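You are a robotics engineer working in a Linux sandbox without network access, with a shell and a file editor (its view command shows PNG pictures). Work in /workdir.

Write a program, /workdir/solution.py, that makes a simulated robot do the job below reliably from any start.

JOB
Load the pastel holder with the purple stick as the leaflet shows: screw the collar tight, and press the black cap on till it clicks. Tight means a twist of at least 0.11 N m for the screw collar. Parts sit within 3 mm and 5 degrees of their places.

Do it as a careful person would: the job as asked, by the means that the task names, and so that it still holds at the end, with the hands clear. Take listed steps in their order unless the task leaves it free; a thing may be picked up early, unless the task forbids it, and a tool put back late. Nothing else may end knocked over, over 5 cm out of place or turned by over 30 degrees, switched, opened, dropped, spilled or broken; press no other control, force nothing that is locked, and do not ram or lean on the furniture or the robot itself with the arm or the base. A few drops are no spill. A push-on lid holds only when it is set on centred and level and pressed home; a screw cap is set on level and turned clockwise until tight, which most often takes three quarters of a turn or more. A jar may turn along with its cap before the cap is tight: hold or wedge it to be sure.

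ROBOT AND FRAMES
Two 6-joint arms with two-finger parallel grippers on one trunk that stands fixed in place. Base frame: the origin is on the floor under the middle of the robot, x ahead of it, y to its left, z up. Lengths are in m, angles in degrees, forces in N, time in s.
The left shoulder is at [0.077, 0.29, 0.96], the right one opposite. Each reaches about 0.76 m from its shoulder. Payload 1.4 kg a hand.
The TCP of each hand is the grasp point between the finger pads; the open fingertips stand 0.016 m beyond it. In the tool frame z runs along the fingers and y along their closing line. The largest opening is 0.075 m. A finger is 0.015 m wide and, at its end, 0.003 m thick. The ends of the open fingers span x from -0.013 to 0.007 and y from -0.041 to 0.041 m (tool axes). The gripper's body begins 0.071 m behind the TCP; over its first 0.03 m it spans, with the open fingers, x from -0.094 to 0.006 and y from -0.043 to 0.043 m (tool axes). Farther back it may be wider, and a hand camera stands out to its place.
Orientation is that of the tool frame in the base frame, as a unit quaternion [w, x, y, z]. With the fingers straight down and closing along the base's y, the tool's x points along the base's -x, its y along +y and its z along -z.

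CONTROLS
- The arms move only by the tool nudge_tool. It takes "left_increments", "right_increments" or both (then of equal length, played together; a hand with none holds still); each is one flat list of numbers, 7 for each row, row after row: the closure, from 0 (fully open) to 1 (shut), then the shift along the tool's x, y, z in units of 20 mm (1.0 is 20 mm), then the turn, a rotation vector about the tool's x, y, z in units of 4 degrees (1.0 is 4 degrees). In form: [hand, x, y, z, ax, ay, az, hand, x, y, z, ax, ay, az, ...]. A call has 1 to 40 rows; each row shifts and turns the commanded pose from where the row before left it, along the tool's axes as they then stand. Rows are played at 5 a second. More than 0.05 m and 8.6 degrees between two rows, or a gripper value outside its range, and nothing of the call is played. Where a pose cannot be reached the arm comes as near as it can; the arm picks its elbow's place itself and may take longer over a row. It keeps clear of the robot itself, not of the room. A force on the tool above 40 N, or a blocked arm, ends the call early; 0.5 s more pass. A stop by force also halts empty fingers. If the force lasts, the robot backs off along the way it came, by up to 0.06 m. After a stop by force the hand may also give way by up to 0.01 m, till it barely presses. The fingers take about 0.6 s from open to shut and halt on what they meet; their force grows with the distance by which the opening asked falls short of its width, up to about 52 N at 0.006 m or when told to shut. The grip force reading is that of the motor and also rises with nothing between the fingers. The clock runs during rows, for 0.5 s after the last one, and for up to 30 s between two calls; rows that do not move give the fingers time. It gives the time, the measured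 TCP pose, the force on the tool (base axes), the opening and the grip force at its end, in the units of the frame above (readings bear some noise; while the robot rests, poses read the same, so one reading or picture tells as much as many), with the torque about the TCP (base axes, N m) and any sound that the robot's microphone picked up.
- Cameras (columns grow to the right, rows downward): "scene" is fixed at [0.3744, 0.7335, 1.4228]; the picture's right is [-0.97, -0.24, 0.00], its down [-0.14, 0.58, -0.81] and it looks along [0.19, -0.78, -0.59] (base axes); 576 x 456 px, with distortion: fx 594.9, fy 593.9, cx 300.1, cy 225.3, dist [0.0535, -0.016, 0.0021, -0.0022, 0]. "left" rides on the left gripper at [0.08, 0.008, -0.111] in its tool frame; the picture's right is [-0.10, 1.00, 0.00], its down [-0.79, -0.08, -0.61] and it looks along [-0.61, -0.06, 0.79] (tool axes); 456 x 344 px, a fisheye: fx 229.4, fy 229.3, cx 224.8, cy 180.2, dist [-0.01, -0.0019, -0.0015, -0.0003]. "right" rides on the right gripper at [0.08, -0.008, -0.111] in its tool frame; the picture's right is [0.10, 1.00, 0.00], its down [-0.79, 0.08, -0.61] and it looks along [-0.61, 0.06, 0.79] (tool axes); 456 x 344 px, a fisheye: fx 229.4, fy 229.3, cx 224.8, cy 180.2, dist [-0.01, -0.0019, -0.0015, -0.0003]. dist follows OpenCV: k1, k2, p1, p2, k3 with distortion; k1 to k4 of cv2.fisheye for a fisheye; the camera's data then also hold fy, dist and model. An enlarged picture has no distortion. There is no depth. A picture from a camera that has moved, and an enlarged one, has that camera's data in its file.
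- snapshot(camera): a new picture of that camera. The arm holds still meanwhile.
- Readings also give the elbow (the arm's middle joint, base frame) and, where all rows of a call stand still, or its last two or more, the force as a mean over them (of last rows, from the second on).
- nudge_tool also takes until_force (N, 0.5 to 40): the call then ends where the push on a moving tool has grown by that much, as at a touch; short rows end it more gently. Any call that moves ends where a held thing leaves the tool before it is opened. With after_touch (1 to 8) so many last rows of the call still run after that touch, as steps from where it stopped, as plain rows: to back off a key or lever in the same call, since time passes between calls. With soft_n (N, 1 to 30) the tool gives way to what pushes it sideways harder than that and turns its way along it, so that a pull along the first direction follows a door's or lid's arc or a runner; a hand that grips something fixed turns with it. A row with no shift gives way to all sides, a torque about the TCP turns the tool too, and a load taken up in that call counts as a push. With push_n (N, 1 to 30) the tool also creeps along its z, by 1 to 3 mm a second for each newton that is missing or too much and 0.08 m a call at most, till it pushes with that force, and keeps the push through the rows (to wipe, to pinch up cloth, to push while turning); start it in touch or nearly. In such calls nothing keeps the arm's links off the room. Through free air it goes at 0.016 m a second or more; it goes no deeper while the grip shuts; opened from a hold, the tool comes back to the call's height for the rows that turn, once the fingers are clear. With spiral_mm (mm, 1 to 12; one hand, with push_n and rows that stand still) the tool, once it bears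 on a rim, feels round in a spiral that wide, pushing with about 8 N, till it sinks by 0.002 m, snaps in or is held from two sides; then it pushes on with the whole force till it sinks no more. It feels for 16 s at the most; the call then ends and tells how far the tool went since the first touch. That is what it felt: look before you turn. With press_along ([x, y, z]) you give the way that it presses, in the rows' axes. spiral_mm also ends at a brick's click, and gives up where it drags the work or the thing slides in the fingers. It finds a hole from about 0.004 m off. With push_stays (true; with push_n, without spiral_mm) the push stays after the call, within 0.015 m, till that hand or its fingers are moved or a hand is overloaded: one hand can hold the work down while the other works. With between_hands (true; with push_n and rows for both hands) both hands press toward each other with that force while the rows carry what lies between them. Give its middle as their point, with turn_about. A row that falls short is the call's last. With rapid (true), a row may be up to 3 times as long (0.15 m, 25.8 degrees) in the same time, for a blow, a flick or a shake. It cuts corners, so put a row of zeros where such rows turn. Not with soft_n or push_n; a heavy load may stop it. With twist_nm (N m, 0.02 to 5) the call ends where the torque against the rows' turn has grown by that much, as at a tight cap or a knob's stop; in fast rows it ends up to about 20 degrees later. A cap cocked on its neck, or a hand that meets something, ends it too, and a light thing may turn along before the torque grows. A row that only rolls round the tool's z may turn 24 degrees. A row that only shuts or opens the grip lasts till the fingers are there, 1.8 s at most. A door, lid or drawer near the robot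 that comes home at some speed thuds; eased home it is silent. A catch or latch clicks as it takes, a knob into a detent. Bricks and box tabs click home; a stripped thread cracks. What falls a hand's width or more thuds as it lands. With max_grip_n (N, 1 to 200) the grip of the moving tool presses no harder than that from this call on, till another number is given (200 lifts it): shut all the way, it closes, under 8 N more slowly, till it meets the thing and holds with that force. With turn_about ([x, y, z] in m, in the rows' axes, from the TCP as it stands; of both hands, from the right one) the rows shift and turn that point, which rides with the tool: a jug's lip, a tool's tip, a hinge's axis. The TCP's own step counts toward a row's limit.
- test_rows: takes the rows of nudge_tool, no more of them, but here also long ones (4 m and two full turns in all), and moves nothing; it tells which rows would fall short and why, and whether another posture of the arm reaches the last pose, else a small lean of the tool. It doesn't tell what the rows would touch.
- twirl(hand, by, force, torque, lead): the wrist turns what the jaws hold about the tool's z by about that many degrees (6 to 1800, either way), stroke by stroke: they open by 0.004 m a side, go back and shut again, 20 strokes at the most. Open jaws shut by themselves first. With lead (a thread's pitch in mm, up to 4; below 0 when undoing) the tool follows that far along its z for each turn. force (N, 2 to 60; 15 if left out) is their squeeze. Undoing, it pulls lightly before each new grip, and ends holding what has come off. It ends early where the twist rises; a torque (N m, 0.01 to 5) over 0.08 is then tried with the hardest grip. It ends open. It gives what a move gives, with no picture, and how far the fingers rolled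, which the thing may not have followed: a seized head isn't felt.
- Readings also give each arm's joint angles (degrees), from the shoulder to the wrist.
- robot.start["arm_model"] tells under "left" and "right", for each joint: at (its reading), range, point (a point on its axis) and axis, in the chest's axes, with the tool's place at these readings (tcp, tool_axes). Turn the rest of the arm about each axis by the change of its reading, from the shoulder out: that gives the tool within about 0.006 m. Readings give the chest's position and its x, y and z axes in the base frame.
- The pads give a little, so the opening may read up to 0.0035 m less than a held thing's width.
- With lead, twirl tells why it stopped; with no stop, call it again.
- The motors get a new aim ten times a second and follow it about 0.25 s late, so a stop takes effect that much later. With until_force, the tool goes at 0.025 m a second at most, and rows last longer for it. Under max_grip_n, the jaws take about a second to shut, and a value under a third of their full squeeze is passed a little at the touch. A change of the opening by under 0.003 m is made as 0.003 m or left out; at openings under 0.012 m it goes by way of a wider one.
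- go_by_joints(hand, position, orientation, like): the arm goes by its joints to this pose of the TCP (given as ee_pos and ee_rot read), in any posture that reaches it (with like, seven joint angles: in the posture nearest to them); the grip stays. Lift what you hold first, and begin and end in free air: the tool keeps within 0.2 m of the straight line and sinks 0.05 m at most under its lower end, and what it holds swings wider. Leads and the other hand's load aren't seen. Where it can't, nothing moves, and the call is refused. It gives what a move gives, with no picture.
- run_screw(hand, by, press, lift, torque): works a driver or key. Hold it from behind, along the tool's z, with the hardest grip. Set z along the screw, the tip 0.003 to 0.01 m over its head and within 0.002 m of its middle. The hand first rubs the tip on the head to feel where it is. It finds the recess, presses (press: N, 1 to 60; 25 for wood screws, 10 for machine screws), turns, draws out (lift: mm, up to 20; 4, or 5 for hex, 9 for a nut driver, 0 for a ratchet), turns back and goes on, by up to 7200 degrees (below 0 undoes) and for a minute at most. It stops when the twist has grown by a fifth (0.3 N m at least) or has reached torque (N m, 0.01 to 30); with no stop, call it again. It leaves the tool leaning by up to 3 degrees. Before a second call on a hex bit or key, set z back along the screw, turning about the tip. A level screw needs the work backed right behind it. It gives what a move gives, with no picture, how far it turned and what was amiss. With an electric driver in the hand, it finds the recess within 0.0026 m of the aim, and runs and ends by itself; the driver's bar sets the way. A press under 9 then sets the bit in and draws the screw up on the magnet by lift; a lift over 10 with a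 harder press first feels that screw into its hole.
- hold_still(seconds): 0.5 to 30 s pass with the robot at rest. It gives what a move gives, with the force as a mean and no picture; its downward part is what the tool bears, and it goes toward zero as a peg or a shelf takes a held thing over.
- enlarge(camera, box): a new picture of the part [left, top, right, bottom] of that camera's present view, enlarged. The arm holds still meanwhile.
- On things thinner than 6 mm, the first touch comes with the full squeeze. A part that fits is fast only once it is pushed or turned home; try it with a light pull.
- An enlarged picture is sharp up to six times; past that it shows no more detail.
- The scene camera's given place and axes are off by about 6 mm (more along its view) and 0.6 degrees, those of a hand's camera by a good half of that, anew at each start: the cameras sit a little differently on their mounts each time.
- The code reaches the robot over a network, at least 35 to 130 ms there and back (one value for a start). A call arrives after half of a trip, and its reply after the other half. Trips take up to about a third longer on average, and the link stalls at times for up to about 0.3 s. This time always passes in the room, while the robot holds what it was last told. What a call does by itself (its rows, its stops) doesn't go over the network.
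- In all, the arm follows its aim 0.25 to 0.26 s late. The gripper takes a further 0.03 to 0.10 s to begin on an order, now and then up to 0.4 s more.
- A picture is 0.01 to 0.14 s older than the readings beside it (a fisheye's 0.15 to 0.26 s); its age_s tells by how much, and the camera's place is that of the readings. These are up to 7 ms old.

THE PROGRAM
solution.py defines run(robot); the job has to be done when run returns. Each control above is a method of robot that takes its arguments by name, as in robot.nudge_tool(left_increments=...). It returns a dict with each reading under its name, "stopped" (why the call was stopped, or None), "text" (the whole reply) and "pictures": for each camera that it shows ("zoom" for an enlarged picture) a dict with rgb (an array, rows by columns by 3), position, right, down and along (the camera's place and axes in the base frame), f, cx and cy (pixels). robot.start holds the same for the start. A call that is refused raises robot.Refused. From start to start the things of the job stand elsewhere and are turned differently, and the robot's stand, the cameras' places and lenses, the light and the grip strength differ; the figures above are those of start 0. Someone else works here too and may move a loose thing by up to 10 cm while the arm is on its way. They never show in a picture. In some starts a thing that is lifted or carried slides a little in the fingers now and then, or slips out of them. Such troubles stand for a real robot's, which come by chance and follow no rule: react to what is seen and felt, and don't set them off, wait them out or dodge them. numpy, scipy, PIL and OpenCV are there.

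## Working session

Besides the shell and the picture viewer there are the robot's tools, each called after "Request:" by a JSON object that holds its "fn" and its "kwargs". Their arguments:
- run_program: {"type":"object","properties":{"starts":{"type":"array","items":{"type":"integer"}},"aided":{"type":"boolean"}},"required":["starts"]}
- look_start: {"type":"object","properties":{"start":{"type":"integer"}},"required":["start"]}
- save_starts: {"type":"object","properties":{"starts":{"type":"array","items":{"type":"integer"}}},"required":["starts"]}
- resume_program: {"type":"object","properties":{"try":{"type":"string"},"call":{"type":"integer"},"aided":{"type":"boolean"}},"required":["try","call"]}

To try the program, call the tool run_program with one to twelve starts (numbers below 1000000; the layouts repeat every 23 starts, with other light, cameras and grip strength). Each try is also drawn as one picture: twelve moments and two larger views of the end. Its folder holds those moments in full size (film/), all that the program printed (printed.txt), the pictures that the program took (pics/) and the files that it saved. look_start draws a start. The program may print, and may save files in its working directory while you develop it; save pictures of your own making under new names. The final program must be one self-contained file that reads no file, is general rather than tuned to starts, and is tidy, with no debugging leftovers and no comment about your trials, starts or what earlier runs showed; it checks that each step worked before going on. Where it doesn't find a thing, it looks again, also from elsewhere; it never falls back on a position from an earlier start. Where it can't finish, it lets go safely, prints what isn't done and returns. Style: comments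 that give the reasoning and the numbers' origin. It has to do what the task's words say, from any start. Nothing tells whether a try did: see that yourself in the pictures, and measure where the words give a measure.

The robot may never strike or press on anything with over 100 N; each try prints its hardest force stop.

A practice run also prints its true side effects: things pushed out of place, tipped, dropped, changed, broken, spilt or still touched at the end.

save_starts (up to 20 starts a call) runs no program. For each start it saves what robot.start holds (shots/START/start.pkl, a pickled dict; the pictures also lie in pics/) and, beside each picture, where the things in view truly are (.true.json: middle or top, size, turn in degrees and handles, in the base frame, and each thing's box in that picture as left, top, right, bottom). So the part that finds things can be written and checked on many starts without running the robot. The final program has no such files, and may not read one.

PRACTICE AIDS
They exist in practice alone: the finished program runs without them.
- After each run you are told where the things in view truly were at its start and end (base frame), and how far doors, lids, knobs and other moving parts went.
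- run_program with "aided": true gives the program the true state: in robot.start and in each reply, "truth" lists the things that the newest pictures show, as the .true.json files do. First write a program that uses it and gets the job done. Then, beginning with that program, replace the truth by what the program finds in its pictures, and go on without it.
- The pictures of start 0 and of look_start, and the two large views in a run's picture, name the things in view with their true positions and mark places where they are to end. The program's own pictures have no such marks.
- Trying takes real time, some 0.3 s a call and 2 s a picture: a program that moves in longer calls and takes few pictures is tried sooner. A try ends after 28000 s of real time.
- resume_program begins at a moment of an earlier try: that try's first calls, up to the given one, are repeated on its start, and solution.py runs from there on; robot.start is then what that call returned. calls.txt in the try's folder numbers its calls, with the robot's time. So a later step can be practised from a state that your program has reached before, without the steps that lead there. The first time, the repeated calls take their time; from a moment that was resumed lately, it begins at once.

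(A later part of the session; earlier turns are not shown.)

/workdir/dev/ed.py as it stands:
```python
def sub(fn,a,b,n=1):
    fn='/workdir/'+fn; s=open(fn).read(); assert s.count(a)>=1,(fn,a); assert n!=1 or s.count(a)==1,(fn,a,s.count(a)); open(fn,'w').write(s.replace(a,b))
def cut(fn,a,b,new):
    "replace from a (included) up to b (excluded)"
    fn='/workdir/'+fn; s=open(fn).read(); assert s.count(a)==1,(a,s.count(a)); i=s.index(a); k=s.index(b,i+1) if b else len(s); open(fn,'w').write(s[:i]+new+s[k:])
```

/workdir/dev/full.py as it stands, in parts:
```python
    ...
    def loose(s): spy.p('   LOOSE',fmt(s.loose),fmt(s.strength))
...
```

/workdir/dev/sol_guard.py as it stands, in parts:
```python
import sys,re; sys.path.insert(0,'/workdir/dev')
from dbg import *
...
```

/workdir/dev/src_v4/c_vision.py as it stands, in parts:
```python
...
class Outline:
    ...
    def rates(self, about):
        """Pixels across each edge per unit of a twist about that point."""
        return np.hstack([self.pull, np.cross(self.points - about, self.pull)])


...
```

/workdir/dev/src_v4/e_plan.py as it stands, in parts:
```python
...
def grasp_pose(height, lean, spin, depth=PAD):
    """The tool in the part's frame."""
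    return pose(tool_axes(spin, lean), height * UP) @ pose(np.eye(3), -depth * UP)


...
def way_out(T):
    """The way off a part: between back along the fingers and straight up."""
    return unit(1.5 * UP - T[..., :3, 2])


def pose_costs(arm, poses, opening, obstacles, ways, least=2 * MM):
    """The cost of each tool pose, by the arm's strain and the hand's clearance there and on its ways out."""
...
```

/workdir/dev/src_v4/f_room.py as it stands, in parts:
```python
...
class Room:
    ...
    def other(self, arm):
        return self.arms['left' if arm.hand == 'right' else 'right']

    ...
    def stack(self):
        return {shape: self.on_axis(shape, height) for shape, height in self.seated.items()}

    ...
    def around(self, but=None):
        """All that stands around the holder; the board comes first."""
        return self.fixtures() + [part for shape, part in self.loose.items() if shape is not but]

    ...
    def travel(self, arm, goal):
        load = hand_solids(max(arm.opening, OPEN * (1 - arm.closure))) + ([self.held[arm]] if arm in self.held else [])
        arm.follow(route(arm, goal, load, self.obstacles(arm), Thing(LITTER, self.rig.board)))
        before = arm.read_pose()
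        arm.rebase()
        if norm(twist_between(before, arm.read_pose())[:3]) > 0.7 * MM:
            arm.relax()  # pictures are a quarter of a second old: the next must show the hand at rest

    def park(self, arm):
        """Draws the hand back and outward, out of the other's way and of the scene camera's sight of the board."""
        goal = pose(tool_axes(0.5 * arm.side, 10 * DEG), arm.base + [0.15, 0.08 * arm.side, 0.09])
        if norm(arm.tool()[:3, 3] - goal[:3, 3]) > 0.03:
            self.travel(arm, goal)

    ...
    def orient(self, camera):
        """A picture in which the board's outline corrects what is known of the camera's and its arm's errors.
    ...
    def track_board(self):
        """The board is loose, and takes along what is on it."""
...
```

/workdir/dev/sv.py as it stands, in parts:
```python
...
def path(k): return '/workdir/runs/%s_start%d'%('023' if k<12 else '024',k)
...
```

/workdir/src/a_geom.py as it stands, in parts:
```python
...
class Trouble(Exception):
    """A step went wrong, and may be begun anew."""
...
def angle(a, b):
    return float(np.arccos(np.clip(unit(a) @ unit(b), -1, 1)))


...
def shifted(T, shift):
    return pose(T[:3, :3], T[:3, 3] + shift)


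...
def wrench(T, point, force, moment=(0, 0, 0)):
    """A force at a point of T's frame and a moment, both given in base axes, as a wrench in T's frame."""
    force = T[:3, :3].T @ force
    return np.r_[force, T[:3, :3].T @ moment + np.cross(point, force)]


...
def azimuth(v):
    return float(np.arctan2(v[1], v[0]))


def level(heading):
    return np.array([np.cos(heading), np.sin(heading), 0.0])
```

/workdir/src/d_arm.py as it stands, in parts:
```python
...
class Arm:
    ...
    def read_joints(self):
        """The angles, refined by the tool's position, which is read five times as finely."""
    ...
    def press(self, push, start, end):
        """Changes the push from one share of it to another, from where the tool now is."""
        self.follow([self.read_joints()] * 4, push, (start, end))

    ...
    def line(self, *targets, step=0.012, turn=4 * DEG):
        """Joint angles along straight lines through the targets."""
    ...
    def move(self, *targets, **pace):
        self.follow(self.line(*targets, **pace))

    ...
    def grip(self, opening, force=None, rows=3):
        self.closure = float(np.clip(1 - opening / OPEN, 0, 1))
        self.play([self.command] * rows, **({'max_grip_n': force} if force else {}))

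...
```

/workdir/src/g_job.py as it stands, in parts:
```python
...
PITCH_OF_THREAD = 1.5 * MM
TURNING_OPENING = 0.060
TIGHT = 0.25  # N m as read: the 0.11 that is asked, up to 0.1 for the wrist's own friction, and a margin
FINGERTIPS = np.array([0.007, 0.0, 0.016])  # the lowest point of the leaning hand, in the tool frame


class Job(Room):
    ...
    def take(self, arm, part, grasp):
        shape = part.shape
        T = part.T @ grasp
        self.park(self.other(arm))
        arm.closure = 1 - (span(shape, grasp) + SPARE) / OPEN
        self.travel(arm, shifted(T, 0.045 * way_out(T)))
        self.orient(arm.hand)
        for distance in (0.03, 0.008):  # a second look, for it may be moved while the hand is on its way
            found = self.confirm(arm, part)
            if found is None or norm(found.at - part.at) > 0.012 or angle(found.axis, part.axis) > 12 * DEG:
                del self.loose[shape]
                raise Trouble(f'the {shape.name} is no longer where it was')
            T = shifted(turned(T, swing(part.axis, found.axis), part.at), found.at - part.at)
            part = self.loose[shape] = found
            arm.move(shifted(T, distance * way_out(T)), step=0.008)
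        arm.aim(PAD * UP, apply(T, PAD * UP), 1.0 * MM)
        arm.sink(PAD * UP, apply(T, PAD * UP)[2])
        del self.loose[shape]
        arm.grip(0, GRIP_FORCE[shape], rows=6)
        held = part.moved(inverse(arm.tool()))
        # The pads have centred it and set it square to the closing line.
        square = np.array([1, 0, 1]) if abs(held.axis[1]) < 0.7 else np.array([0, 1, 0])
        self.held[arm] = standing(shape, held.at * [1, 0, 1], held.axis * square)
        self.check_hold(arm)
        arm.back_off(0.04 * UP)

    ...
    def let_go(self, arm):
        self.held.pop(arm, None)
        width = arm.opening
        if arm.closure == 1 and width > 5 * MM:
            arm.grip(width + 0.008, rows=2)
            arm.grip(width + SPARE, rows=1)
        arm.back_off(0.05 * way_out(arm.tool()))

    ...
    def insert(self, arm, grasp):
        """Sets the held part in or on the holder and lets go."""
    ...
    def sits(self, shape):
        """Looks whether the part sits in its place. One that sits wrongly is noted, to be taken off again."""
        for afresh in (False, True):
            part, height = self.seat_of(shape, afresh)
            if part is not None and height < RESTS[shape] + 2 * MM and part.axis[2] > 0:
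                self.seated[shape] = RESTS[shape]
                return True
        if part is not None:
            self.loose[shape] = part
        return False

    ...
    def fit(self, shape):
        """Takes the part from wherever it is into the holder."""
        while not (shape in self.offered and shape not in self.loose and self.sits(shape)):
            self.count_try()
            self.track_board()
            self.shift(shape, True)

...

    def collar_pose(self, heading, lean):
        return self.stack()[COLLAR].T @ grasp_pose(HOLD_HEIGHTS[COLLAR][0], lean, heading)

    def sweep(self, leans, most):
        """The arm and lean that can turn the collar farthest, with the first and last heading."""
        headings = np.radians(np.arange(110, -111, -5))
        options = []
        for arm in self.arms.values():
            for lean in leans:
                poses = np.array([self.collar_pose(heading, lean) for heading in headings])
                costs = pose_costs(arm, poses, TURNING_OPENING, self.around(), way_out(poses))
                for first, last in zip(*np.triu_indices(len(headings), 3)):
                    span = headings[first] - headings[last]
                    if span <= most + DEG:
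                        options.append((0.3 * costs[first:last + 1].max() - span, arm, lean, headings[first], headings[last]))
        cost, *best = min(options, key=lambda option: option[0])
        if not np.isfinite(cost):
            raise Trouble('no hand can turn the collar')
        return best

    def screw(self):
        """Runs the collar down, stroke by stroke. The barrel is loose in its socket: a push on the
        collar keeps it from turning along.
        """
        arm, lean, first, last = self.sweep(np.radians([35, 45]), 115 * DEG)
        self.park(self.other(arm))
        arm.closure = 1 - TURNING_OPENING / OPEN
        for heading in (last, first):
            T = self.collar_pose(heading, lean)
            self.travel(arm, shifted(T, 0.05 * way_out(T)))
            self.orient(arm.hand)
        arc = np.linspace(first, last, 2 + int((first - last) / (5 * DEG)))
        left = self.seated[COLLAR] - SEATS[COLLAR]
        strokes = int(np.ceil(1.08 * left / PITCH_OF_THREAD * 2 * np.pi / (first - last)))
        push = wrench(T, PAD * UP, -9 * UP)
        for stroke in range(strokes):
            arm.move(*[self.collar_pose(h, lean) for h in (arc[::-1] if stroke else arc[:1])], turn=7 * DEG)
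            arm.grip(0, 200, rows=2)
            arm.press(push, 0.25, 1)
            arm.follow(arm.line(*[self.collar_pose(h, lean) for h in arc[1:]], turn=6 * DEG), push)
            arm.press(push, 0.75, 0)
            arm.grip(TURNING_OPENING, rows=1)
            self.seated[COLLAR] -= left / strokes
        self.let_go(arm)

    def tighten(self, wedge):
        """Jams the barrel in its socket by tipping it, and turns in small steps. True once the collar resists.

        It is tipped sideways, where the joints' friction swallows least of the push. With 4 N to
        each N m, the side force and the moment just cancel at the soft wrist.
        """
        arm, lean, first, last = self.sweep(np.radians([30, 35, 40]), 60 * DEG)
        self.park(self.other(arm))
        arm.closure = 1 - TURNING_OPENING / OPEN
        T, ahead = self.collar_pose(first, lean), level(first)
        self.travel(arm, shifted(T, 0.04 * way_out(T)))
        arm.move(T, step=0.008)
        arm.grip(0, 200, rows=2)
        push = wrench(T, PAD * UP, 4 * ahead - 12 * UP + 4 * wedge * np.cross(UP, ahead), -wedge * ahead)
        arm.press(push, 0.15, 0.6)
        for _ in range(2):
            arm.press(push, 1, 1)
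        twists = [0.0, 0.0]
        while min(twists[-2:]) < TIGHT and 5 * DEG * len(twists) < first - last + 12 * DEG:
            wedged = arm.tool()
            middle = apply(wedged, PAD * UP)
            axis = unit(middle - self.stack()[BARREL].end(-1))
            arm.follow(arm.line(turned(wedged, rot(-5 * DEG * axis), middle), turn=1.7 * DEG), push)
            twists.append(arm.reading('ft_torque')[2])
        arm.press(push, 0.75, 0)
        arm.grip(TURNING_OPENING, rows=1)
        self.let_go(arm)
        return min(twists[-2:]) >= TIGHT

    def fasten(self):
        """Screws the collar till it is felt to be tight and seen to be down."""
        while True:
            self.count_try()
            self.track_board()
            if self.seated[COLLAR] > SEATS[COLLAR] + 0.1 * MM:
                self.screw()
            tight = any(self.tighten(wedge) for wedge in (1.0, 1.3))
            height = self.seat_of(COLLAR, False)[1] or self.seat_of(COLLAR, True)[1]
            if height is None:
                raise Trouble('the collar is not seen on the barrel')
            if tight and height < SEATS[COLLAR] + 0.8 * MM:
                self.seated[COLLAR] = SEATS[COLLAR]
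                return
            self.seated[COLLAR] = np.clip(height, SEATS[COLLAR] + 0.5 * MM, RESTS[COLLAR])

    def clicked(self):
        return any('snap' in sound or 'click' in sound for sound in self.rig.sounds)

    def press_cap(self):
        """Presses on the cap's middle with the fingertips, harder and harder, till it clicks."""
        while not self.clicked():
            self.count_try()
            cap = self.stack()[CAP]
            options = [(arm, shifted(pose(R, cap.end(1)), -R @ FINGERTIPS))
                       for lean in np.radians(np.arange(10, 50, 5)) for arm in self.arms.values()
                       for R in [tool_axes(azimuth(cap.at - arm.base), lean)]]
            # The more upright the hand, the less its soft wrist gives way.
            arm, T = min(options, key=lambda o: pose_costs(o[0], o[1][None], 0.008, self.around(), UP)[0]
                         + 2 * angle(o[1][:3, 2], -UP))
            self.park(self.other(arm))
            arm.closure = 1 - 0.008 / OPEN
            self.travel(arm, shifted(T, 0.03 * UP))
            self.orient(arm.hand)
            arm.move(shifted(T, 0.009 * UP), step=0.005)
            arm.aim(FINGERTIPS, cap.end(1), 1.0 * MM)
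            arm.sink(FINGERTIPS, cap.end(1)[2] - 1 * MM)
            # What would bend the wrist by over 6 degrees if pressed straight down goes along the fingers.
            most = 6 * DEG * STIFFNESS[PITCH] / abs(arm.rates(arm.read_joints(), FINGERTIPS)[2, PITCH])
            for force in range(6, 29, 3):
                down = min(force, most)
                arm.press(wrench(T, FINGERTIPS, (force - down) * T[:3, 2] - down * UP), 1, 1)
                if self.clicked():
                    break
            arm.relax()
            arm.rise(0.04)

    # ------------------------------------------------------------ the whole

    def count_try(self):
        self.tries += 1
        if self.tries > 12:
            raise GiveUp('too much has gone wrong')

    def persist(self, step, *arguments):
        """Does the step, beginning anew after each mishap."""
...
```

```bash
cd /workdir
python3 - <<'EOF'
import sys; sys.path.insert(0,'/workdir/dev')
from ed import *
cut('src/g_job.py','''    def collar_pose(self, heading, lean):''','''    def sweep(self''','''    def hold_on(self, shape, heading, lean):
        """The tool where it holds a part that is on the holder."""
        return self.stack()[shape].T @ grasp_pose(HOLD_HEIGHTS[shape][0], lean, heading)

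    def approach(self, arm, T):
        """Brings the open hand near a pose at the holder, and checks there where it truly is."""
        self.park(self.other(arm))
        arm.closure = 1 - WIDE / OPEN
        self.travel(arm, shifted(T, 0.045 * way_out(T)))
        self.orient(arm.hand)

''')
sub('src/g_job.py','self.collar_pose(heading, lean) for heading in headings','self.hold_on(COLLAR, heading, lean) for heading in headings')
cut('src/g_job.py','''        arm, lean, first, last = self.sweep(np.radians([35, 45]), 115 * DEG)''','''        left = self.seated[COLLAR] - SEATS[COLLAR]''','''        arm, lean, first, last = self.sweep(np.radians([35, 45]), 115 * DEG)
        arc = [self.hold_on(COLLAR, heading, lean) for heading in np.arange(first, last - DEG, -5 * DEG)]
        self.approach(arm, arc[-1])
        self.approach(arm, arc[0])
''')
sub('src/g_job.py','''        push = wrench(T, PAD * UP, -9 * UP)
''','''        push = wrench(arc[0], PAD * UP, -9 * UP)
''')
sub('src/g_job.py','''arm.move(*[self.collar_pose(h, lean) for h in (arc[::-1] if stroke else arc[:1])], turn=7 * DEG)''','''arm.move(*(arc[::-1] if stroke else arc[:1]), turn=7 * DEG)''')
sub('src/g_job.py','''arm.line(*[self.collar_pose(h, lean) for h in arc[1:]], turn=6 * DEG)''','''arm.line(*arc[1:], turn=6 * DEG)''')
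cut('src/g_job.py','''        self.park(self.other(arm))
        arm.closure = 1 - TURNING_OPENING / OPEN
        T, ahead''','''        arm.move(T, step=0.008)''','''        T, ahead = self.hold_on(COLLAR, first, lean), level(first)
        self.approach(arm, T)
''')
sub('src/g_job.py','for wedge in (1.0, 1.3)','for wedge in (1.2, 1.5)')
cut('src/g_job.py','''    def press_cap(self):''','''    # ------------------------------------------------------------ the whole''','''    def press_cap(self):
        """Holds the cap by its wall and presses it down, harder and harder, till it clicks."""
        while not self.clicked():
            self.count_try()
            self.track_board()
            options = [(arm, self.hold_on(CAP, azimuth(self.stack()[CAP].at - arm.base), lean))
                       for lean in np.radians(np.arange(10, 55, 5)) for arm in self.arms.values()]
            # The more upright the hand, the less its soft wrist gives way.
            costs = [pose_costs(arm, T[None], WIDE, self.around(), way_out(T))[0] + 2 * angle(T[:3, 2], -UP)
                     for arm, T in options]
            if not np.isfinite(min(costs)):
                raise Trouble('no hand can press the cap')
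            arm, T = options[np.argmin(costs)]
            self.approach(arm, T)
            arm.move(T, step=0.006)
            arm.grip(0, 30, rows=5)
            # What would bend the wrist by over 6 degrees if pressed straight down goes along the fingers.
            most = 6 * DEG * STIFFNESS[PITCH] / abs(arm.rates(arm.read_joints(), PAD * UP)[2, PITCH])
            for force in range(6, 29, 3):
                down = min(force, most)
                push = wrench(T, PAD * UP, (force - down) * T[:3, 2] - down * UP)
                arm.press(push, 1, 1)
                if self.clicked():
                    break
            arm.press(push, 0.75, 0)
            self.let_go(arm)
            if not self.clicked():
                self.fit(CAP)

''')
sub('src/g_job.py','''FINGERTIPS = np.array([0.007, 0.0, 0.016])  # the lowest point of the leaning hand, in the tool frame
''','')
sub('src/g_job.py','''TURNING_OPENING = 0.060''','''WIDE = 0.060  # the opening with which the fingers come to the holder''')
sub('src/g_job.py','TURNING_OPENING','WIDE',n=0)
sub('src/g_job.py','''        if part is not None:
            self.loose[shape] = part
        return False''','''        self.seated.pop(shape, None)
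        if part is not None:
            self.loose[shape] = part
        return False''')
EOF
cat src/c_vision.py
```

```text
# ---------------------------------------------------------------- pictures

class View:
    """One picture, with the best knowledge of where its camera was."""

    def __init__(self, picture):
        self.rgb = np.array(picture['rgb'], np.float32)
        u, _, v = np.linalg.svd(np.array([picture['right'], picture['down'], picture['along']], float).T)
        self.given = pose(u @ v, picture['position'])
        self.T = self.given.copy()
        self.cov = spread(1 * MM, 0.2 * DEG)
        self.focal = np.array([picture['f'], picture.get('fy', picture['f'])], float)
        self.centre = np.array([picture['cx'], picture['cy']], float) - 0.5  # pixels' middles are at halves
        self.model, self.dist = picture.get('model'), picture.get('dist')
        self.size = np.array(self.rgb.shape[1::-1])
        self.smooth = cv2.GaussianBlur(self.rgb, (0, 0), 0.7 if self.model else 1.0)
        self.screens = []

    @property
    def eye(self):
        return self.T[:3, 3]

    def tint(self, gains):
        self.rgb, self.smooth = self.rgb * gains, self.smooth * gains

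    def project(self, points):
        X = (np.asarray(points, float) - self.eye) @ self.T[:3, :3]
        k = self.dist
        if self.model == 'fisheye':
            r = np.hypot(X[..., 0], X[..., 1]) + 1e-12
            t = np.arctan2(r, X[..., 2])
            n = X[..., :2] * (t * np.polyval([k[3], k[2], k[1], k[0], 1], t * t) / r)[..., None]
        else:
            n = X[..., :2] / np.maximum(X[..., 2:], 1e-3)
            if self.model:
                x, y = n[..., 0], n[..., 1]
                r2 = np.minimum(x * x + y * y, 1.0)
                gain = np.polyval([k[4], k[1], k[0], 1], r2)
                n = np.stack([x * gain + 2 * k[2] * x * y + k[3] * (r2 + 2 * x * x),
                              y * gain + k[2] * (r2 + 2 * y * y) + 2 * k[3] * x * y], -1)
        return n * self.focal + self.centre

    def slopes(self, points):
        """Pixels per metre along each base axis, for each point."""
        uv = self.project(points)
        return uv, np.stack([(self.project(points + 1e-5 * e) - uv) / 1e-5 for e in np.eye(3)], -1)

    def inside(self, uv, margin=2):
        return ((uv > margin) & (uv < self.size - 1 - margin)).all(-1)

    def sees(self, points, others=()):
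        seen = self.inside(self.project(points))
        for thing in (*self.screens, *others):
            seen &= ~thing.hides(points, self.eye)
        return seen

    def sample(self, uv, image=None):
        uv = np.asarray(uv, np.float32)
        return cv2.remap(self.smooth if image is None else image, uv[..., 0], uv[..., 1],
                         cv2.INTER_LINEAR, borderMode=cv2.BORDER_REPLICATE)


def chroma(rgb):
    """The logarithms of red and of blue over green; they stay the same in a shadow."""
    return np.log((rgb[..., ::2] + 8) / (rgb[..., 1:2] + 8))


# In a picture without a colour cast. Grey lies at 0.35 on the way from mat to wood, and 0.16 beside it.
MAT = np.array([-0.17, -0.10])
MAT_TO_WOOD = np.array([0.30, -0.13])


def woodiness(rgb):
    """0 for the mat's colour, 1 for the wood's."""
    return (chroma(rgb) - MAT) @ MAT_TO_WOOD / (MAT_TO_WOOD @ MAT_TO_WOOD)


def blueness(rgb):
    """0 for mat, wood and their blends; more for grey, and far more for purple."""
    return (chroma(rgb) - MAT) @ unit(MAT_TO_WOOD[::-1] * [-1, 1])


def grid(xs, ys, z):
    return np.stack(np.meshgrid(xs, ys, [z], indexing='ij'), -1)[:, :, 0]


def white_balance(view):
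    """Gains that give the mat, the greenest wide thing on the table, its usual colour; None if too little shows."""
    points = grid(np.arange(0.25, 0.75, 0.01), np.arange(-0.4, 0.4, 0.01), TABLE_Z).reshape(-1, 3)
    colours = view.sample(view.project(points)[None])[0][view.sees(points)]
    hues = chroma(colours[colours[:, 1] > 70])
    if len(hues) < 300:
        return None
    red, blue = np.exp(MAT - np.median(hues[hues[:, 0] < np.quantile(hues[:, 0], 0.1) + 0.09], 0))
    return np.array([red, 1, blue], np.float32)


def any_step(inner, outer):
    """Strength of any change of colour, as a share of the brightness there."""
    return np.linalg.norm(inner - outer, axis=-1) / (np.linalg.norm(inner + outer, axis=-1) / 2 + 60)


def wood_step(inner, outer):
    """Strength of a change from the board (more red than green) to the mat (more green than red)."""
    return ((inner[..., 0] - inner[..., 1]) - (outer[..., 0] - outer[..., 1])) / 60


def dark_step(inner, outer):
    """Strength of a change from a black finger to anything brighter."""
    return (outer - inner).sum(-1) / 400 * (inner.sum(-1) < 330)


def directions(along):
    """Which of eight directions each edge point has, and weights that keep long walls from outvoting a short end."""
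    kinds = np.round(np.arctan2(along[:, 0], -along[:, 1]) / (np.pi / 8)).astype(int) % 8
    weights = (np.bincount(kinds)[kinds] + 5.0) ** -0.5
    return kinds, weights / weights.mean()


class Outline:
    """Model edges in one view, each with the picture's edge strength across it."""

    def __init__(self, view, points, tangents, reach, step=any_step, outward=None):
        self.view, self.points = view, points
        uv, slopes = view.slopes(points)
        along = unit(np.einsum('nij,nj->ni', slopes, tangents))
        across = along[:, ::-1] * [1, -1]
        if outward is not None:
            across *= np.sign(np.einsum('ni,nij,nj->n', across, slopes, outward))[:, None]
        self.balance = directions(along)[1]
        self.pull = np.einsum('ni,nij->nj', across, slopes)
        self.offsets = np.arange(-np.ceil(reach), np.ceil(reach) + 0.1, 0.5)
        wide = np.arange(self.offsets[0] - 3, self.offsets[-1] + 3.1, 0.5)
        line = uv[:, None] + wide[:, None] * across[:, None]
        colour = sum(view.sample(line + s * along[:, None]) for s in (-1.5, 0, 1.5)) / 3
        self.strength = np.maximum(step(colour[:, 4:-8], colour[:, 8:-4]), 0) * view.inside(line[:, 6:-6])
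        if step is wood_step:
            inner, outer = colour[:, :-12], colour[:, 12:]
            self.strength *= (woodiness(inner) > 0.5) & (woodiness(outer) < 0.33) & (outer.sum(-1) > 90)
        g = self.strength
        self.peaks = np.zeros(g.shape, bool)
        self.peaks[:, 1:-1] = (g[:, 1:-1] > g[:, :-2]) & (g[:, 1:-1] >= g[:, 2:]) & (g[:, 1:-1] > 0.025)

    def match(self, expected, sigma):
        """For each point the likeliest edge near its expected offset: (offset, weight)."""
        merit = self.peaks * np.minimum(self.strength / 0.12, 1) ** 0.7 * (1 + np.minimum(self.strength, 1))
        merit = merit / (1 + ((self.offsets - expected[:, None]) / sigma) ** 2) ** 2
        rows, best = np.arange(len(merit)), np.clip(merit.argmax(1), 1, merit.shape[1] - 2)
        a, b, c = (self.strength[rows, best + k] for k in (-1, 0, 1))
        fine = np.clip(0.5 * (a - c) / np.minimum(a - 2 * b + c, -1e-9), -0.5, 0.5)
        return self.offsets[best] + 0.5 * fine, np.minimum(merit[rows, best], 1)

    def rates(self, about):
        """Pixels across each edge per unit of a twist about that point."""
        return np.hstack([self.pull, np.cross(self.points - about, self.pull)])


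def solve_edges(outlines, rates, residual0, prior_info, sigmas, noise=0.7):
    """The step x that lays the outlines on the pictures' edges; rates give pixels per unit of x.

    Returns the step, the information that the edges gave and each outline's share of matches.
    """
    x = np.zeros(len(residual0))
    for sigma in sigmas:
        info, pull, shares = np.zeros_like(prior_info), np.zeros(len(x)), []
        for outline, J in zip(outlines, rates):
            offset, weight = outline.match(J @ x, sigma)
            scale = weight / max(noise, sigma / 2) ** 2
            info += J.T @ (J * scale[:, None])
            pull += J.T @ (scale * offset)
            shares.append(weight)
        x = np.linalg.solve(info + prior_info, pull - prior_info @ residual0)
    return x, info, shares


def board_edges(board, eye):
    """The board's outline against the mat: the foot of the sides that face the eye, else the top."""
    points, outward = [], []
    local_eye = apply(inverse(board), eye)
    for out in ([1, 0, 0], [-1, 0, 0], [0, 1, 0], [0, -1, 0]):
        out = np.array(out, float)
        middle, run = out * np.r_[BOARD_HALF, 0], np.abs(np.cross(out, UP)) * np.r_[BOARD_HALF, 0]
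        if (local_eye - middle) @ out > 0:
            middle[2] = TABLE_Z - BOARD_Z
        count = int(norm(run) / (4 * MM))
        points.append(middle + np.linspace(-0.97, 0.97, count)[:, None] * run)
        outward.append(np.tile(out, (count, 1)))
    outward = np.vstack(outward) @ board[:3, :3].T
    return apply(board, np.vstack(points)), np.cross(outward, UP), outward


def finger_edges(T, opening):
    """The fingers' outlines as their own camera sees them (mm, measured from its pictures)."""
    lines = [((7, 1.9, 12), (7, 5.4, -8), (0, 1, 0), 14), ((7, 6.7, -14), (7, 17.7, -40), (0, 1, 0), 14),
             ((7, 0.3, 13.2), (7, 1.3, 13.2), (0, 0, 1), 4), ((-11.5, 0, 11), (-33.2, 0, -20), (0, -1, 0), 14)]
    points, tangents, outward = [], [], []
    for side in (1, -1):
        for a, b, out, count in lines:
            a, b = (np.array([p[0] * MM, side * (p[1] * MM + opening / 2), p[2] * MM]) for p in (a, b))
            points.append(np.linspace(a, b, count))
            tangents.append(np.tile(unit(b - a), (count, 1)))
            outward.append(np.tile(np.multiply(out, [1, side, 1]), (count, 1)))
    return apply(T, np.vstack(points)), np.vstack(tangents) @ T[:3, :3].T, np.vstack(outward) @ T[:3, :3].T


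def locate_camera(view, edges, step, reaches, things=(), screened=True):
    """Corrects view.T so that the known edges fit. Returns the information, the points met and those shown."""
    prior, prior_info = view.T.copy(), np.linalg.inv(view.cov)
    for reach in reaches:
        points, tangents, outward = edges(view.eye)
        seen = view.sees(points, things) if screened else view.inside(view.project(points))
        if seen.sum() < 10:
            return np.zeros((6, 6)), 0, 0
        outline = Outline(view, points[seen], tangents[seen], reach, step, outward[seen])
        x, info, weights = solve_edges([outline], [-outline.rates(view.eye)], twist_between(prior, view.T),
                                       prior_info, np.geomspace(reach, max(reach / 4, 1), 5))
        view.T = twisted(view.T, x)
    return info, int((weights[0] > 0.3).sum()), int(seen.sum())


def shown_edges(view, thing, others):
    """The points on the thing's edges that this view shows, with their tangents."""
    points, tangents = thing.shape.edges(apply(inverse(thing.T), view.eye))
    points, tangents = apply(thing.T, points), tangents @ thing.T[:3, :3].T
    seen = view.sees(points, (thing, *(t for t in others if t is not thing)))
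    return points[seen], tangents[seen]


class EdgeMaps:
    """A view's edge strength in eight directions, at a given grain (m a pixel), to slide outlines over."""

    def __init__(self, view, point, reach, grain=0.4 * MM):
        self.view = view
        self.scale = min(norm(point - view.eye) / view.focal[0] / grain, 1.0)
        self.reach = int(reach / norm(point - view.eye) * view.focal[0] * self.scale) + 1
        small = cv2.GaussianBlur(cv2.resize(view.rgb, None, fx=self.scale, fy=self.scale,
                                            interpolation=cv2.INTER_AREA), (0, 0), 0.7)
        gx, gy = (cv2.Sobel(small, -1, *d) / 4 / (np.linalg.norm(small, axis=2, keepdims=True) + 60)
                  for d in ((1, 0), (0, 1)))
        g = [np.linalg.norm(np.cos(a) * gx + np.sin(a) * gy, axis=2) for a in np.arange(8) * np.pi / 8]
        self.maps = []
        for k in range(8):
            edge = np.maximum(g[k] - g[k - 4] - 0.01, 0).astype(np.float32)
            edge = cv2.GaussianBlur(edge / (edge + 0.06), (0, 0), 0.8)
            self.maps.append(np.pad(edge - cv2.blur(edge, (15, 15)), self.reach + 1))

    def scores(self, points, tangents):
        """The mean strength under these edges for each shift within reach."""
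        uv, slopes = self.view.slopes(points)
        kinds, weights = directions(np.einsum('nij,nj->ni', slopes, tangents))
        side = 2 * self.reach + 1
        total = np.zeros((side, side), np.float32)
        for (u, v), k, weight in zip(np.floor((uv + 0.5) * self.scale).astype(int), kinds, weights):
            total += weight * self.maps[k][v + 1:v + 1 + side, u + 1:u + 1 + side]
        return total / max(len(points), 30)

    def best(self, points, tangents):
        """The best score and its shift in the view's pixels; of like scores the nearer wins."""
        steps = np.arange(-self.reach, self.reach + 1)
        scores = self.scores(points, tangents) * (1 - 0.2 * (steps ** 2 + steps[:, None] ** 2) / self.reach ** 2)
        v, u = np.unravel_index(scores.argmax(), scores.shape)
        return float(scores[v, u]), steps[[u, v]] / self.scale


def place(movers, poses):
    for mover, T in zip(movers, poses):
        mover.T = T


def fit_things(views, things, cov, reach, expected=None):
    """Moves the things (and, within their covariance, the cameras) till their edges fit in all views.

    cov is that of all the things' twists from the expected poses (of things and cameras; their
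    present ones if left out). The things are first slid as a whole within reach (m).
    Returns for each thing its share of matched edge points.
    """
    movers = [*things, *views]
    expected = expected or [m.T for m in movers]
    prior_info = np.linalg.inv(block_diag(cov, *[v.cov for v in views]))

    def sightings():
        for j, view in enumerate(views):
            for i, thing in enumerate(things):
                points, tangents = shown_edges(view, thing, things)
                if len(points) >= 12:
                    yield i, j, points, tangents

    def spread_out(i, j, rates):
        J = np.zeros((len(rates(views[j].eye)), len(movers), 6))
        J[:, i], J[:, len(things) + j] = rates(things[i].at), -rates(views[j].eye)
        return J.reshape(len(J), -1)

    def take(step):
        for m, twist in zip(movers, step.reshape(-1, 6)):
            m.T = twisted(m.T, twist)

    def refine(near):
        seen = list(sightings())
        outlines, rates, owners = [], [], [i for i, *_ in seen]
        for k, (i, j, points, tangents) in enumerate(seen):
            pixels = max(near * views[j].focal[0] / norm(things[i].at - views[j].eye), 2.0)
            outlines.append(Outline(views[j], points, tangents, pixels))
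            # Blur and light change a thing's apparent size by about 1 %, which must not be taken for depth.
            swell = 0.01 * (outlines[-1].pull * (points - points.mean(0))).sum(1)
            rates.append(np.hstack([spread_out(i, j, outlines[-1].rates), np.outer(swell, np.eye(len(seen))[k])]))
        wide = max((outline.offsets[-1] for outline in outlines), default=2.0)
        residual = np.concatenate([*(twist_between(p, m.T) for p, m in zip(expected, movers)), np.zeros(len(seen))])
        step, _, weights = solve_edges(outlines, rates, residual, block_diag(prior_info, np.eye(len(seen))),
                                       np.geomspace(wide / 1.5, max(wide / 4, 1.2), 5), noise=1.5)
        take(step[:len(prior_info)])
        weights = [w * outline.balance for w, outline in zip(weights, outlines)]
        return np.array([np.concatenate([[0.0]] + [w for w, i in zip(weights, owners) if i == k]).mean()
                         for k in range(len(things))])

    if reach:
        info, pull = prior_info.copy(), np.zeros(len(prior_info))
        for j, view in enumerate(views):
            points, tangents = map(np.vstack, zip(*[shown_edges(view, thing, things) for thing in things]))
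            if len(points) >= 12:
                maps = EdgeMaps(view, things[0].at, reach)
                score, shift = maps.best(points, tangents)
                middle, slopes = points.mean(0), view.slopes(points.mean(0))[1]
                J = spread_out(0, j, lambda about: np.hstack([slopes, np.cross(middle - about, slopes)]))
                weight = (maps.scale * score / 0.3) ** 2
                info, pull = info + weight * J.T @ J, pull + weight * J.T @ shift
        take(np.linalg.solve(info, pull))
    # A wide search finds a thing that is tilted, but can draw a rim to a stronger edge beside it.
    start, fits = [m.T for m in movers], []
    for nears in ((0.7, 0.5, 0.4), (1.5, 1.0, 0.7, 0.5, 0.4)):
        place(movers, start)
        for near in nears:
            shares = refine(near * MM)
        fits.append((shares, [m.T for m in movers]))
    shares, poses = max(fits, key=lambda fit: fit[0].sum())
    place(movers, poses)
    return shares


def slide(maps, part, cov, others):
    """The part shifted, within three standard deviations, to where all views together show its edges best."""
    variances, axes = np.linalg.eigh(cov[:3, :3])
    sds = np.sqrt(variances)
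    steps = np.stack(np.meshgrid(*[np.arange(-3, 3, 0.5 * MM / sd) for sd in sds]), -1).reshape(-1, 3)
    steps = steps[(steps ** 2).sum(1) < 9]
    shifts, total = steps * sds @ axes.T, np.zeros(len(steps))
    for edge_maps in maps:
        points, tangents = shown_edges(edge_maps.view, part, others)
        if len(points) >= 12:
            pixels = shifts @ edge_maps.view.slopes(points.mean(0))[1].T * edge_maps.scale
            u, v = np.clip(np.round(pixels).astype(int) + edge_maps.reach, 0, 2 * edge_maps.reach).T
            total += edge_maps.scores(points, tangents)[v, u] * np.sqrt(len(points))
    return part.moved(pose(np.eye(3), shifts[np.argmax(total * (1 - 0.015 * (steps ** 2).sum(1)))]))


def fit_on_stack(views, stack, guesses, riding):
    """Fits the holder's parts, then one more part near them. Returns its share of matched edge points, and it.

    The guesses (part, covariance) are tried till one fits well; if riding, they move along with the barrel.
    """
    # The parts stray together with the barrel's foot, and each a little within its play.
    foot = stack[0].end(-1)
    ride = np.vstack([np.block([[np.eye(3), np.cross(np.eye(3), t.at - foot).T], [np.zeros((3, 3)), np.eye(3)]])
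                      for t in stack])
    play = [spread(0.3 * MM, (1.5 if t.shape is STICK else 0.5) * DEG) for t in stack]
    stack_cov = ride @ spread(3 * MM, 1.0 * DEG) @ ride.T + block_diag(*play)
    movers = [*stack, *views]
    expected = [m.T for m in movers]
    for view in views:
        view.screens.append(guesses[0][0])
    fit_things(views, stack, stack_cov, 0.01)
    for view in views:
        view.screens.pop()
    maps = [EdgeMaps(view, guesses[0][0].at, 0.016) for view in views]
    start, best = [m.T for m in movers], (-1, None, None)
    for guess, cov in guesses:
        place(movers, start)
        if riding:
            guess = guess.moved(start[0] @ inverse(expected[0]))
        part = slide(maps, guess, cov, stack)
        share = fit_things(views, [part, *stack], block_diag(cov, stack_cov), 0, [guess.T, *expected])[0]
        if share > best[0] + 0.06:  # the likelier guess comes first, and wins a close match
            best = share, part, [m.T for m in movers]
        if share > 0.7:
            break
    place(movers, best[2])
    return best[:2]
```

```bash
cd /workdir; cat src/c_vision2.py; sed -n 60,150p src/e_plan.py
```

```text
# ---------------------------------------------------------------- finding things

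CELL = 3 * MM
TABLE_X, TABLE_Y = np.arange(0.15, 0.95, CELL), np.arange(-0.65, 0.65, CELL)


def lay_pattern(plan, pattern, height):
    """Lays the pattern (a function of x and y about its middle) over a plan of the table.

    Returns the best score (1 at most) and the pattern's pose.
    """
    around = grid(*[np.arange(-0.27, 0.27 + CELL / 2, CELL)] * 2, 0)
    best = -np.inf, None
    for yaw in np.radians(np.arange(-30, 31, 1.0)):
        weights = pattern(*np.moveaxis(around @ rot(yaw * UP), -1, 0)[:2])
        scores = cv2.filter2D(np.float32(plan), -1, np.float32(weights / np.abs(weights).sum()))
        i, k = np.unravel_index(scores.argmax(), scores.shape)
        if scores[i, k] > best[0]:
            best = scores[i, k], pose(rot(yaw * UP), [TABLE_X[i], TABLE_Y[k], height])
    return best


def find_board(view):
    """The board, by its colour: wood inside its outline, mat around it."""
    def pattern(x, y):
        out = np.maximum(np.abs(x) - BOARD_HALF[0], np.abs(y) - BOARD_HALF[1])
        return (out < 0) * np.where(out > -0.02, 1.0, 0.3) - ((out > 0) & (out < 0.02))

    cells = grid(TABLE_X, TABLE_Y, BOARD_Z)
    uv = view.project(cells)
    seen = view.sees(cells.reshape(-1, 3)).reshape(cells.shape[:2]) & (cells[..., 0] > 0.28)  # the floor is wood too
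    return lay_pattern(np.clip(4 * woodiness(view.sample(uv)) - 1.6, -1, 1) * seen, pattern, BOARD_Z)


def plan_of(views, measure, height, things, region):
    """The mean of a measure of the pictures over the table's cells, at that height; near views count more.

    Only sight lines that pass the height and meet the table within the region count.
    """
    cells = grid(TABLE_X, TABLE_Y, height)
    where = region(cells)
    points = cells[where]
    total, count = np.zeros(where.shape), np.full(where.shape, 0.4)
    for view in views:
        rays = points - view.eye
        seen = view.sees(points, things) & region(points + rays * (TABLE_Z - height) / rays[:, 2:])
        weight = seen * 0.3 / np.linalg.norm(rays, axis=1)
        total[where] += weight * view.sample(view.project(cells), np.float32(measure(view.smooth)))[where]
        count[where] += weight
    return total / count


def find_border(views, board, things, measure, near, far):
    """A line 0.42 m long, between these distances behind the board's middle, across which the measure rises."""
    def region(points):
        x, y, _ = np.moveaxis(apply(inverse(board), points), -1, 0)
        return (x > near) & (x < far) & (np.abs(y) < 0.35)

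    plan = plan_of(views, lambda rgb: np.clip(measure(rgb), -1, 1), TABLE_Z, things, region)
    return lay_pattern(plan, lambda x, y: np.sign(x) * (np.abs(x) < 0.015) * (np.abs(y) < 0.21), TABLE_Z)


def paper(rgb):
    return blueness(rgb) / 0.06 - 1


def mat(rgb):
    return np.minimum((0.3 - woodiness(rgb)) / 0.15, (0.13 - blueness(rgb)) / 0.04)


def likeness(shape, rgb):
    """How much each pixel looks like the part, from 0 to 1."""
    blue, light = blueness(rgb), rgb.mean(-1)
    if shape is STICK:
        return np.clip((blue - 0.3) / 0.2, 0, 1) * (woodiness(rgb) > -0.4)
    grey = np.clip(blue / 0.15, 0, 1) * (blue < 0.4)
    if shape is CAP:
        return np.clip((100 - light) / 40, 0, 1) * (0.5 + 0.5 * grey)
    # Metal has sharp lights and dark holes, unlike the smudges on the mat.
    contrast = cv2.morphologyEx(light, cv2.MORPH_GRADIENT, np.ones((9, 9))) / 100
    return grey * np.clip(contrast, 0.3, 1)


def blobs(views, shape, things, region):
    """Places, the likeliest first, where the views agree on a spot that looks like the part."""
    height = BOARD_Z + 0.012
    plan = np.float32(plan_of(views, lambda rgb: likeness(shape, rgb), height, things, region))
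    scores = cv2.GaussianBlur(plan, (0, 0), 0.005 / CELL) - cv2.GaussianBlur(plan, (0, 0), 0.03 / CELL)
    peaks = np.argwhere((scores == cv2.dilate(scores, np.ones((15, 15)))) & (scores > 0.08))
    return sorted(((scores[i, k], np.array([TABLE_X[i], TABLE_Y[k], height])) for i, k in peaks), key=lambda b: -b[0])


# Ways in which a part may stand or lie: upright, upside down, level, and tipped over the board's edge.
ATTITUDES = [(0.0, UP), (0.0, -UP)] + [(tip, np.cos(slant) * UP + np.sin(slant) * level(heading))
                                        for tip, slant, count in ((0, 90, 24), (1, 76, 24), (1, 104, 24),
                                                                  (1, 20, 8), (1, 160, 8))
                                        for slant in [slant * DEG] for heading in np.arange(count) * 2 * np.pi / count]


def resting(shape, point, axis, floor):
    """The part with that axis, its lowest point on the floor."""
    part = standing(shape, flat(point), axis)
    return part.moved(pose(np.eye(3), (floor - part.skin[:, 2].min()) * UP))


def evidence(views, part, others):
    """How many more of the part's edge points meet edges in the pictures than would by chance, and their share."""
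    weights = [np.zeros(1)]
    for view in views:
        points, tangents = shown_edges(view, part, others)
        if len(points) >= 12:
            pixels = max(0.4 * MM * view.focal[0] / norm(part.at - view.eye), 1.5)
            weights.append(Outline(view, points, tangents, 2 * pixels).match(np.zeros(len(points)), pixels)[1])
    weights = np.concatenate(weights)
    return (weights - 0.35).sum(), weights.mean()


def recognise(views, shapes, point, reach, floors, others):
    """The part and pose near the point that explain the pictures best: (evidence, share, part)."""
    ball = point + 0.04 * (np.array(list(np.ndindex(5, 5, 3))) / [2, 2, 4] - [1, 1, 0])
    for view in views:  # only what can hide the place need be tried
        view.screens = [s for s in (*view.screens, *others) if s.hides(ball, view.eye).any()]
    maps = [EdgeMaps(view, point, reach, 0.9 * MM) for view in views]
    guesses = []
    for shape in shapes:
        for tipped, axis in ATTITUDES:
            if len(floors) > 1 or not tipped:
                part = resting(shape, point, axis, np.mean(floors))
                score, info, pull = 0.0, np.diag([1e-3, 1e-3, 0.05]) / MM ** 2, np.zeros(3)
                for view, edge_maps in zip(views, maps):
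                    points, tangents = shown_edges(view, part, ())
                    if len(points) >= 12:
                        strength, shift = edge_maps.best(points, tangents)
                        J = view.slopes(points.mean(0))[1] * edge_maps.scale
                        score += (strength - 0.06) * len(points)
                        info, pull = info + J.T @ J, pull + J.T @ shift * edge_maps.scale
                guesses.append((score * (1 - 0.05 * tipped), shape, part.at + np.linalg.solve(info, pull), axis))
    guesses = sorted(guesses, key=lambda guess: -guess[0])[:5]
    # An end that is open looks much like one that is shut: the best guess is also tried end for end.
    guesses.append((*guesses[0][:3], -guesses[0][3]))
    found, cameras = [], [view.T for view in views]
    for _, shape, at, axis in guesses:
        part = standing(shape, at, axis)
        for _ in range(2):
            fit_things(views, [part], spread(3 * MM, 8 * DEG), 0.003)
        found.append((*evidence(views, part, ()), part, [view.T for view in views]))
        place(views, cameras)
    *best, cameras = max(found, key=lambda f: f[0])
    place(views, cameras)
    return best


def slit_vote(view, collet):
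    """The collet's slits are dark lines in its upper half only; its gleams run along both halves."""
    turns = azimuth(apply(inverse(collet.T), view.eye)) + np.radians(np.arange(-66, 67, 3))
    valleys = []
    for half in (1, -1):
        points = apply(collet.T, [[COLLET.radius * level(a) + half * h * MM * UP for h in range(5, 12)] for a in turns])
        light = np.log(view.sample(view.project(points)).mean(-1) + 15)
        seen = view.sees(points.reshape(-1, 3)).reshape(light.shape).all(1)
        depth = np.median(np.minimum(light[:-8], light[8:]) - light[4:-4], 1)
        valleys.append(np.where(seen[:-8] & seen[8:], np.maximum(depth, 0), np.nan))
    difference = np.nan_to_num(valleys[0] - valleys[1])
    return (difference.max() + difference.min()) / 0.3  # a slit is about 0.6 deep, all else under 0.1


def bore_vote(view, cap):
    """The cap's shut end is evenly bright. At its open end, the chamfer is about twice as bright
    as the bore, or more.
    """
    end = np.sign((view.eye - cap.at) @ cap.axis)
    ring = np.array([level(a) for a in np.radians(range(0, 360, 10))])
    areas = [apply(cap.T, np.vstack([r * MM * ring for r in radii]) + end * CAP.half * UP) for radii in ((3, 5.5, 8), (11.3,))]
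    shown = [points[view.sees(points)] for points in areas]
    if end * unit(view.eye - cap.end(end)) @ cap.axis < 0.3 or any(len(s) < 0.65 * len(a) for s, a in zip(shown, areas)):
        return 0.0
    middle, rim = (np.median(view.sample(view.project(points)[None]).mean(-1)) + 2 for points in shown)
    return end * max((0.35 - np.log(rim / middle)) / 0.25, -2)


def upright_vote(views, part):
    """Over 1 if the pictures show that the part has its ends as supposed, under -1 if the other way round."""
    vote = {COLLET: slit_vote, CAP: bore_vote}.get(part.shape)
    return sum(vote(view, part) for view in views) if vote else np.inf


def settle(views, part, reach, lift):
    """Fits the part once more. If it stands or lies flat, the mat or the board gives its height, within lift."""
    upright, lying = abs(part.axis[2]) > np.cos(6 * DEG), abs(part.axis[2]) < np.sin(4 * DEG)
    axis = np.sign(part.axis[2]) * UP if upright else unit(flat(part.axis))
    rest = min((resting(part.shape, part.at, axis, floor) for floor in (TABLE_Z, BOARD_Z)),
               key=lambda rest: norm(rest.at - part.at))
    cov = spread([4 * MM, 4 * MM, 1 * MM], 2 * DEG)
    if (upright or lying) and norm(rest.at - part.at) < 4.5 * MM:
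        part.T, cov = rest.T, spread([4 * MM, 4 * MM, lift], [0.1 * DEG, 0.1 * DEG, 3 * DEG])
    fit_things(views, [part], cov, reach)
    return costs


def grasp_costs(arm, part, obstacles, rows, upward=False):
    """The cost of each grasp on the part where it is; only the rows that are marked are tried."""
    grasps = GRASPS[part.shape]
    table, widths = np.full(grasps.shape[:2], np.inf), span(part.shape, grasps)
    for width in np.unique(widths[rows]):
        chosen = rows[:, None] & (widths == width)
        poses = part.T @ grasps[chosen]
        costs = pose_costs(arm, poses, width + SPARE, obstacles, UP if upward else way_out(poses))
        # A tilted closing line drags the part along its support. Across the arm it is placed best.
        across = np.cross(UP, unit(flat(part.at - arm.base)))
        table[chosen] = costs + (poses[:, 2, 1] / np.sin(35 * DEG)) ** 2 + 0.1 * (1 - poses[:, :3, 1] @ across)
    return table


def sight_costs(arm, shape):
    """The cost of each grasp on the upright part for what the two hands' cameras then see of its lower end.

    The own camera must look at it from the side, best with the hand leaning by 40 degrees over
    the camera. The hand must come from its own side, so that the other can look on from the other.
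    """
    grasps = GRASPS[shape]
    sight = -shape.half * UP - (grasps @ arm.rig.mounts[arm.hand][:, 3])[..., :3]
    across = arm.side * np.arctan2(sight[..., 1], sight[..., 0])
    off = (np.arctan2(-grasps[..., 2, 0], -grasps[..., 2, 2]) - 40 * DEG) / (52 * DEG)
    costs = 0.6 * off ** 2 + 0.3 * np.maximum(across + 30 * DEG, 0) ** 2
    return np.where((np.abs(off) < 1) & (across < 25 * DEG), costs, np.inf)


def route(arm, goal, solids, obstacles, unknown):
    """Joint angles on a clear way to the goal: both ends are raised by the shoulder as far as needed.

    unknown is the space in which things may stand unseen; the way keeps out of it where it can.
    """
    start, end = arm.read_joints(), arm.joints_for(goal)
    if end is None:
        raise Trouble(f'the {arm.hand} arm cannot reach {goal[:3, 3].round(3)}')
    back = np.eye(6)[1] * np.sign(arm.forward(start)[1][2, 1])
    pace = np.array([3.5, 3.5, 4, 6, 6, 7]) * DEG
    best = None
    for first, second in sorted(np.ndindex(5, 5), key=sum):
        corners = [start, start + back * first * 7 * DEG, end + back * second * 7 * DEG, end]
        path = [q for a, b in zip(corners, corners[1:])
                for q in np.linspace(a, b, 1 + int(np.ceil(np.abs((b - a) / pace).max())))[1:]]
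        fine = np.array([start, *path])
        fine = np.stack([fine[:-1], (fine[:-1] + fine[1:]) / 2], 1).reshape(-1, 6)
        poses = np.array([twisted(arm.forward(q)[0], arm.error(q, arm.sense)) for q in (*fine, end)])
        shortfall, count = 0.0, np.arange(len(poses))
        for group, margin in (([unknown], 0.005), (obstacles, 0.025)):
            # The arm strays by up to 2 cm under way; near its ends the way may be as tight as they are.
            gaps = clearance(poses, solids, group)
            wanted = np.minimum(margin, np.minimum(gaps[0] + 0.002 * count, gaps[-1] + 0.002 * count[::-1]))
            shortfall += max((wanted - gaps).max(), 0)
        if best is None or shortfall < best[0] - 0.002:
            best = shortfall, path, gaps.min() - min(gaps[0], gaps[-1], 0.008)
        if shortfall < 0.001:
            break
    if best[2] < -0.001:
        raise Trouble(f'the {arm.hand} arm finds no clear way to {goal[:3, 3].round(3)}')
    return best[1] or [end]


def viewpoint(arm, point, obstacles, unknown, heading, distance, dip):
    """A tool pose whose camera sees the point from about this heading, distance and dip, well clear of all."""
    poses, costs = [], []
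    for turn in np.radians(np.arange(-90, 91, 15)):
        for further in (0, 0.03, 0.06, 0.1):
            for steeper in max(35 * DEG - dip, 0) + np.radians([-20, -10, 0, 10, 20]):  # 15 degrees at least
                for above in np.radians([10, 25]):  # how far above the picture's middle, clear of the fingers
                    sight = np.cos(dip + steeper) * level(heading + turn) - np.sin(dip + steeper) * UP
                    R = tool_axes(heading + turn, 52 * DEG - (dip + steeper) + above)
                    poses.append(pose(R, point - (distance + further) * sight - R @ arm.rig.mounts[arm.hand][:3, 3]))
                    costs.append(abs(turn) + 8 * further + abs(steeper) + 0.3 * above)
    poses = np.array(poses)
    costs = np.array(costs) + np.where(arm.strain(poses) < 0.8, arm.strain(poses), np.inf)
    order = [i for i in np.argsort(costs) if np.isfinite(costs[i])]
    for i in order:
        eye = apply(poses[i], arm.rig.mounts[arm.hand][:3, 3])
        if (clearance(poses[i:i + 1], hand_solids(OPEN), obstacles)[0] > 0.03
                and clearance(poses[i:i + 1], hand_solids(OPEN), [unknown])[0] > 0.015
                and not any(o.hides(point[None], eye)[0] for o in obstacles if o.gap(point) > 0.012)):
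            return poses[i]
    return None
```

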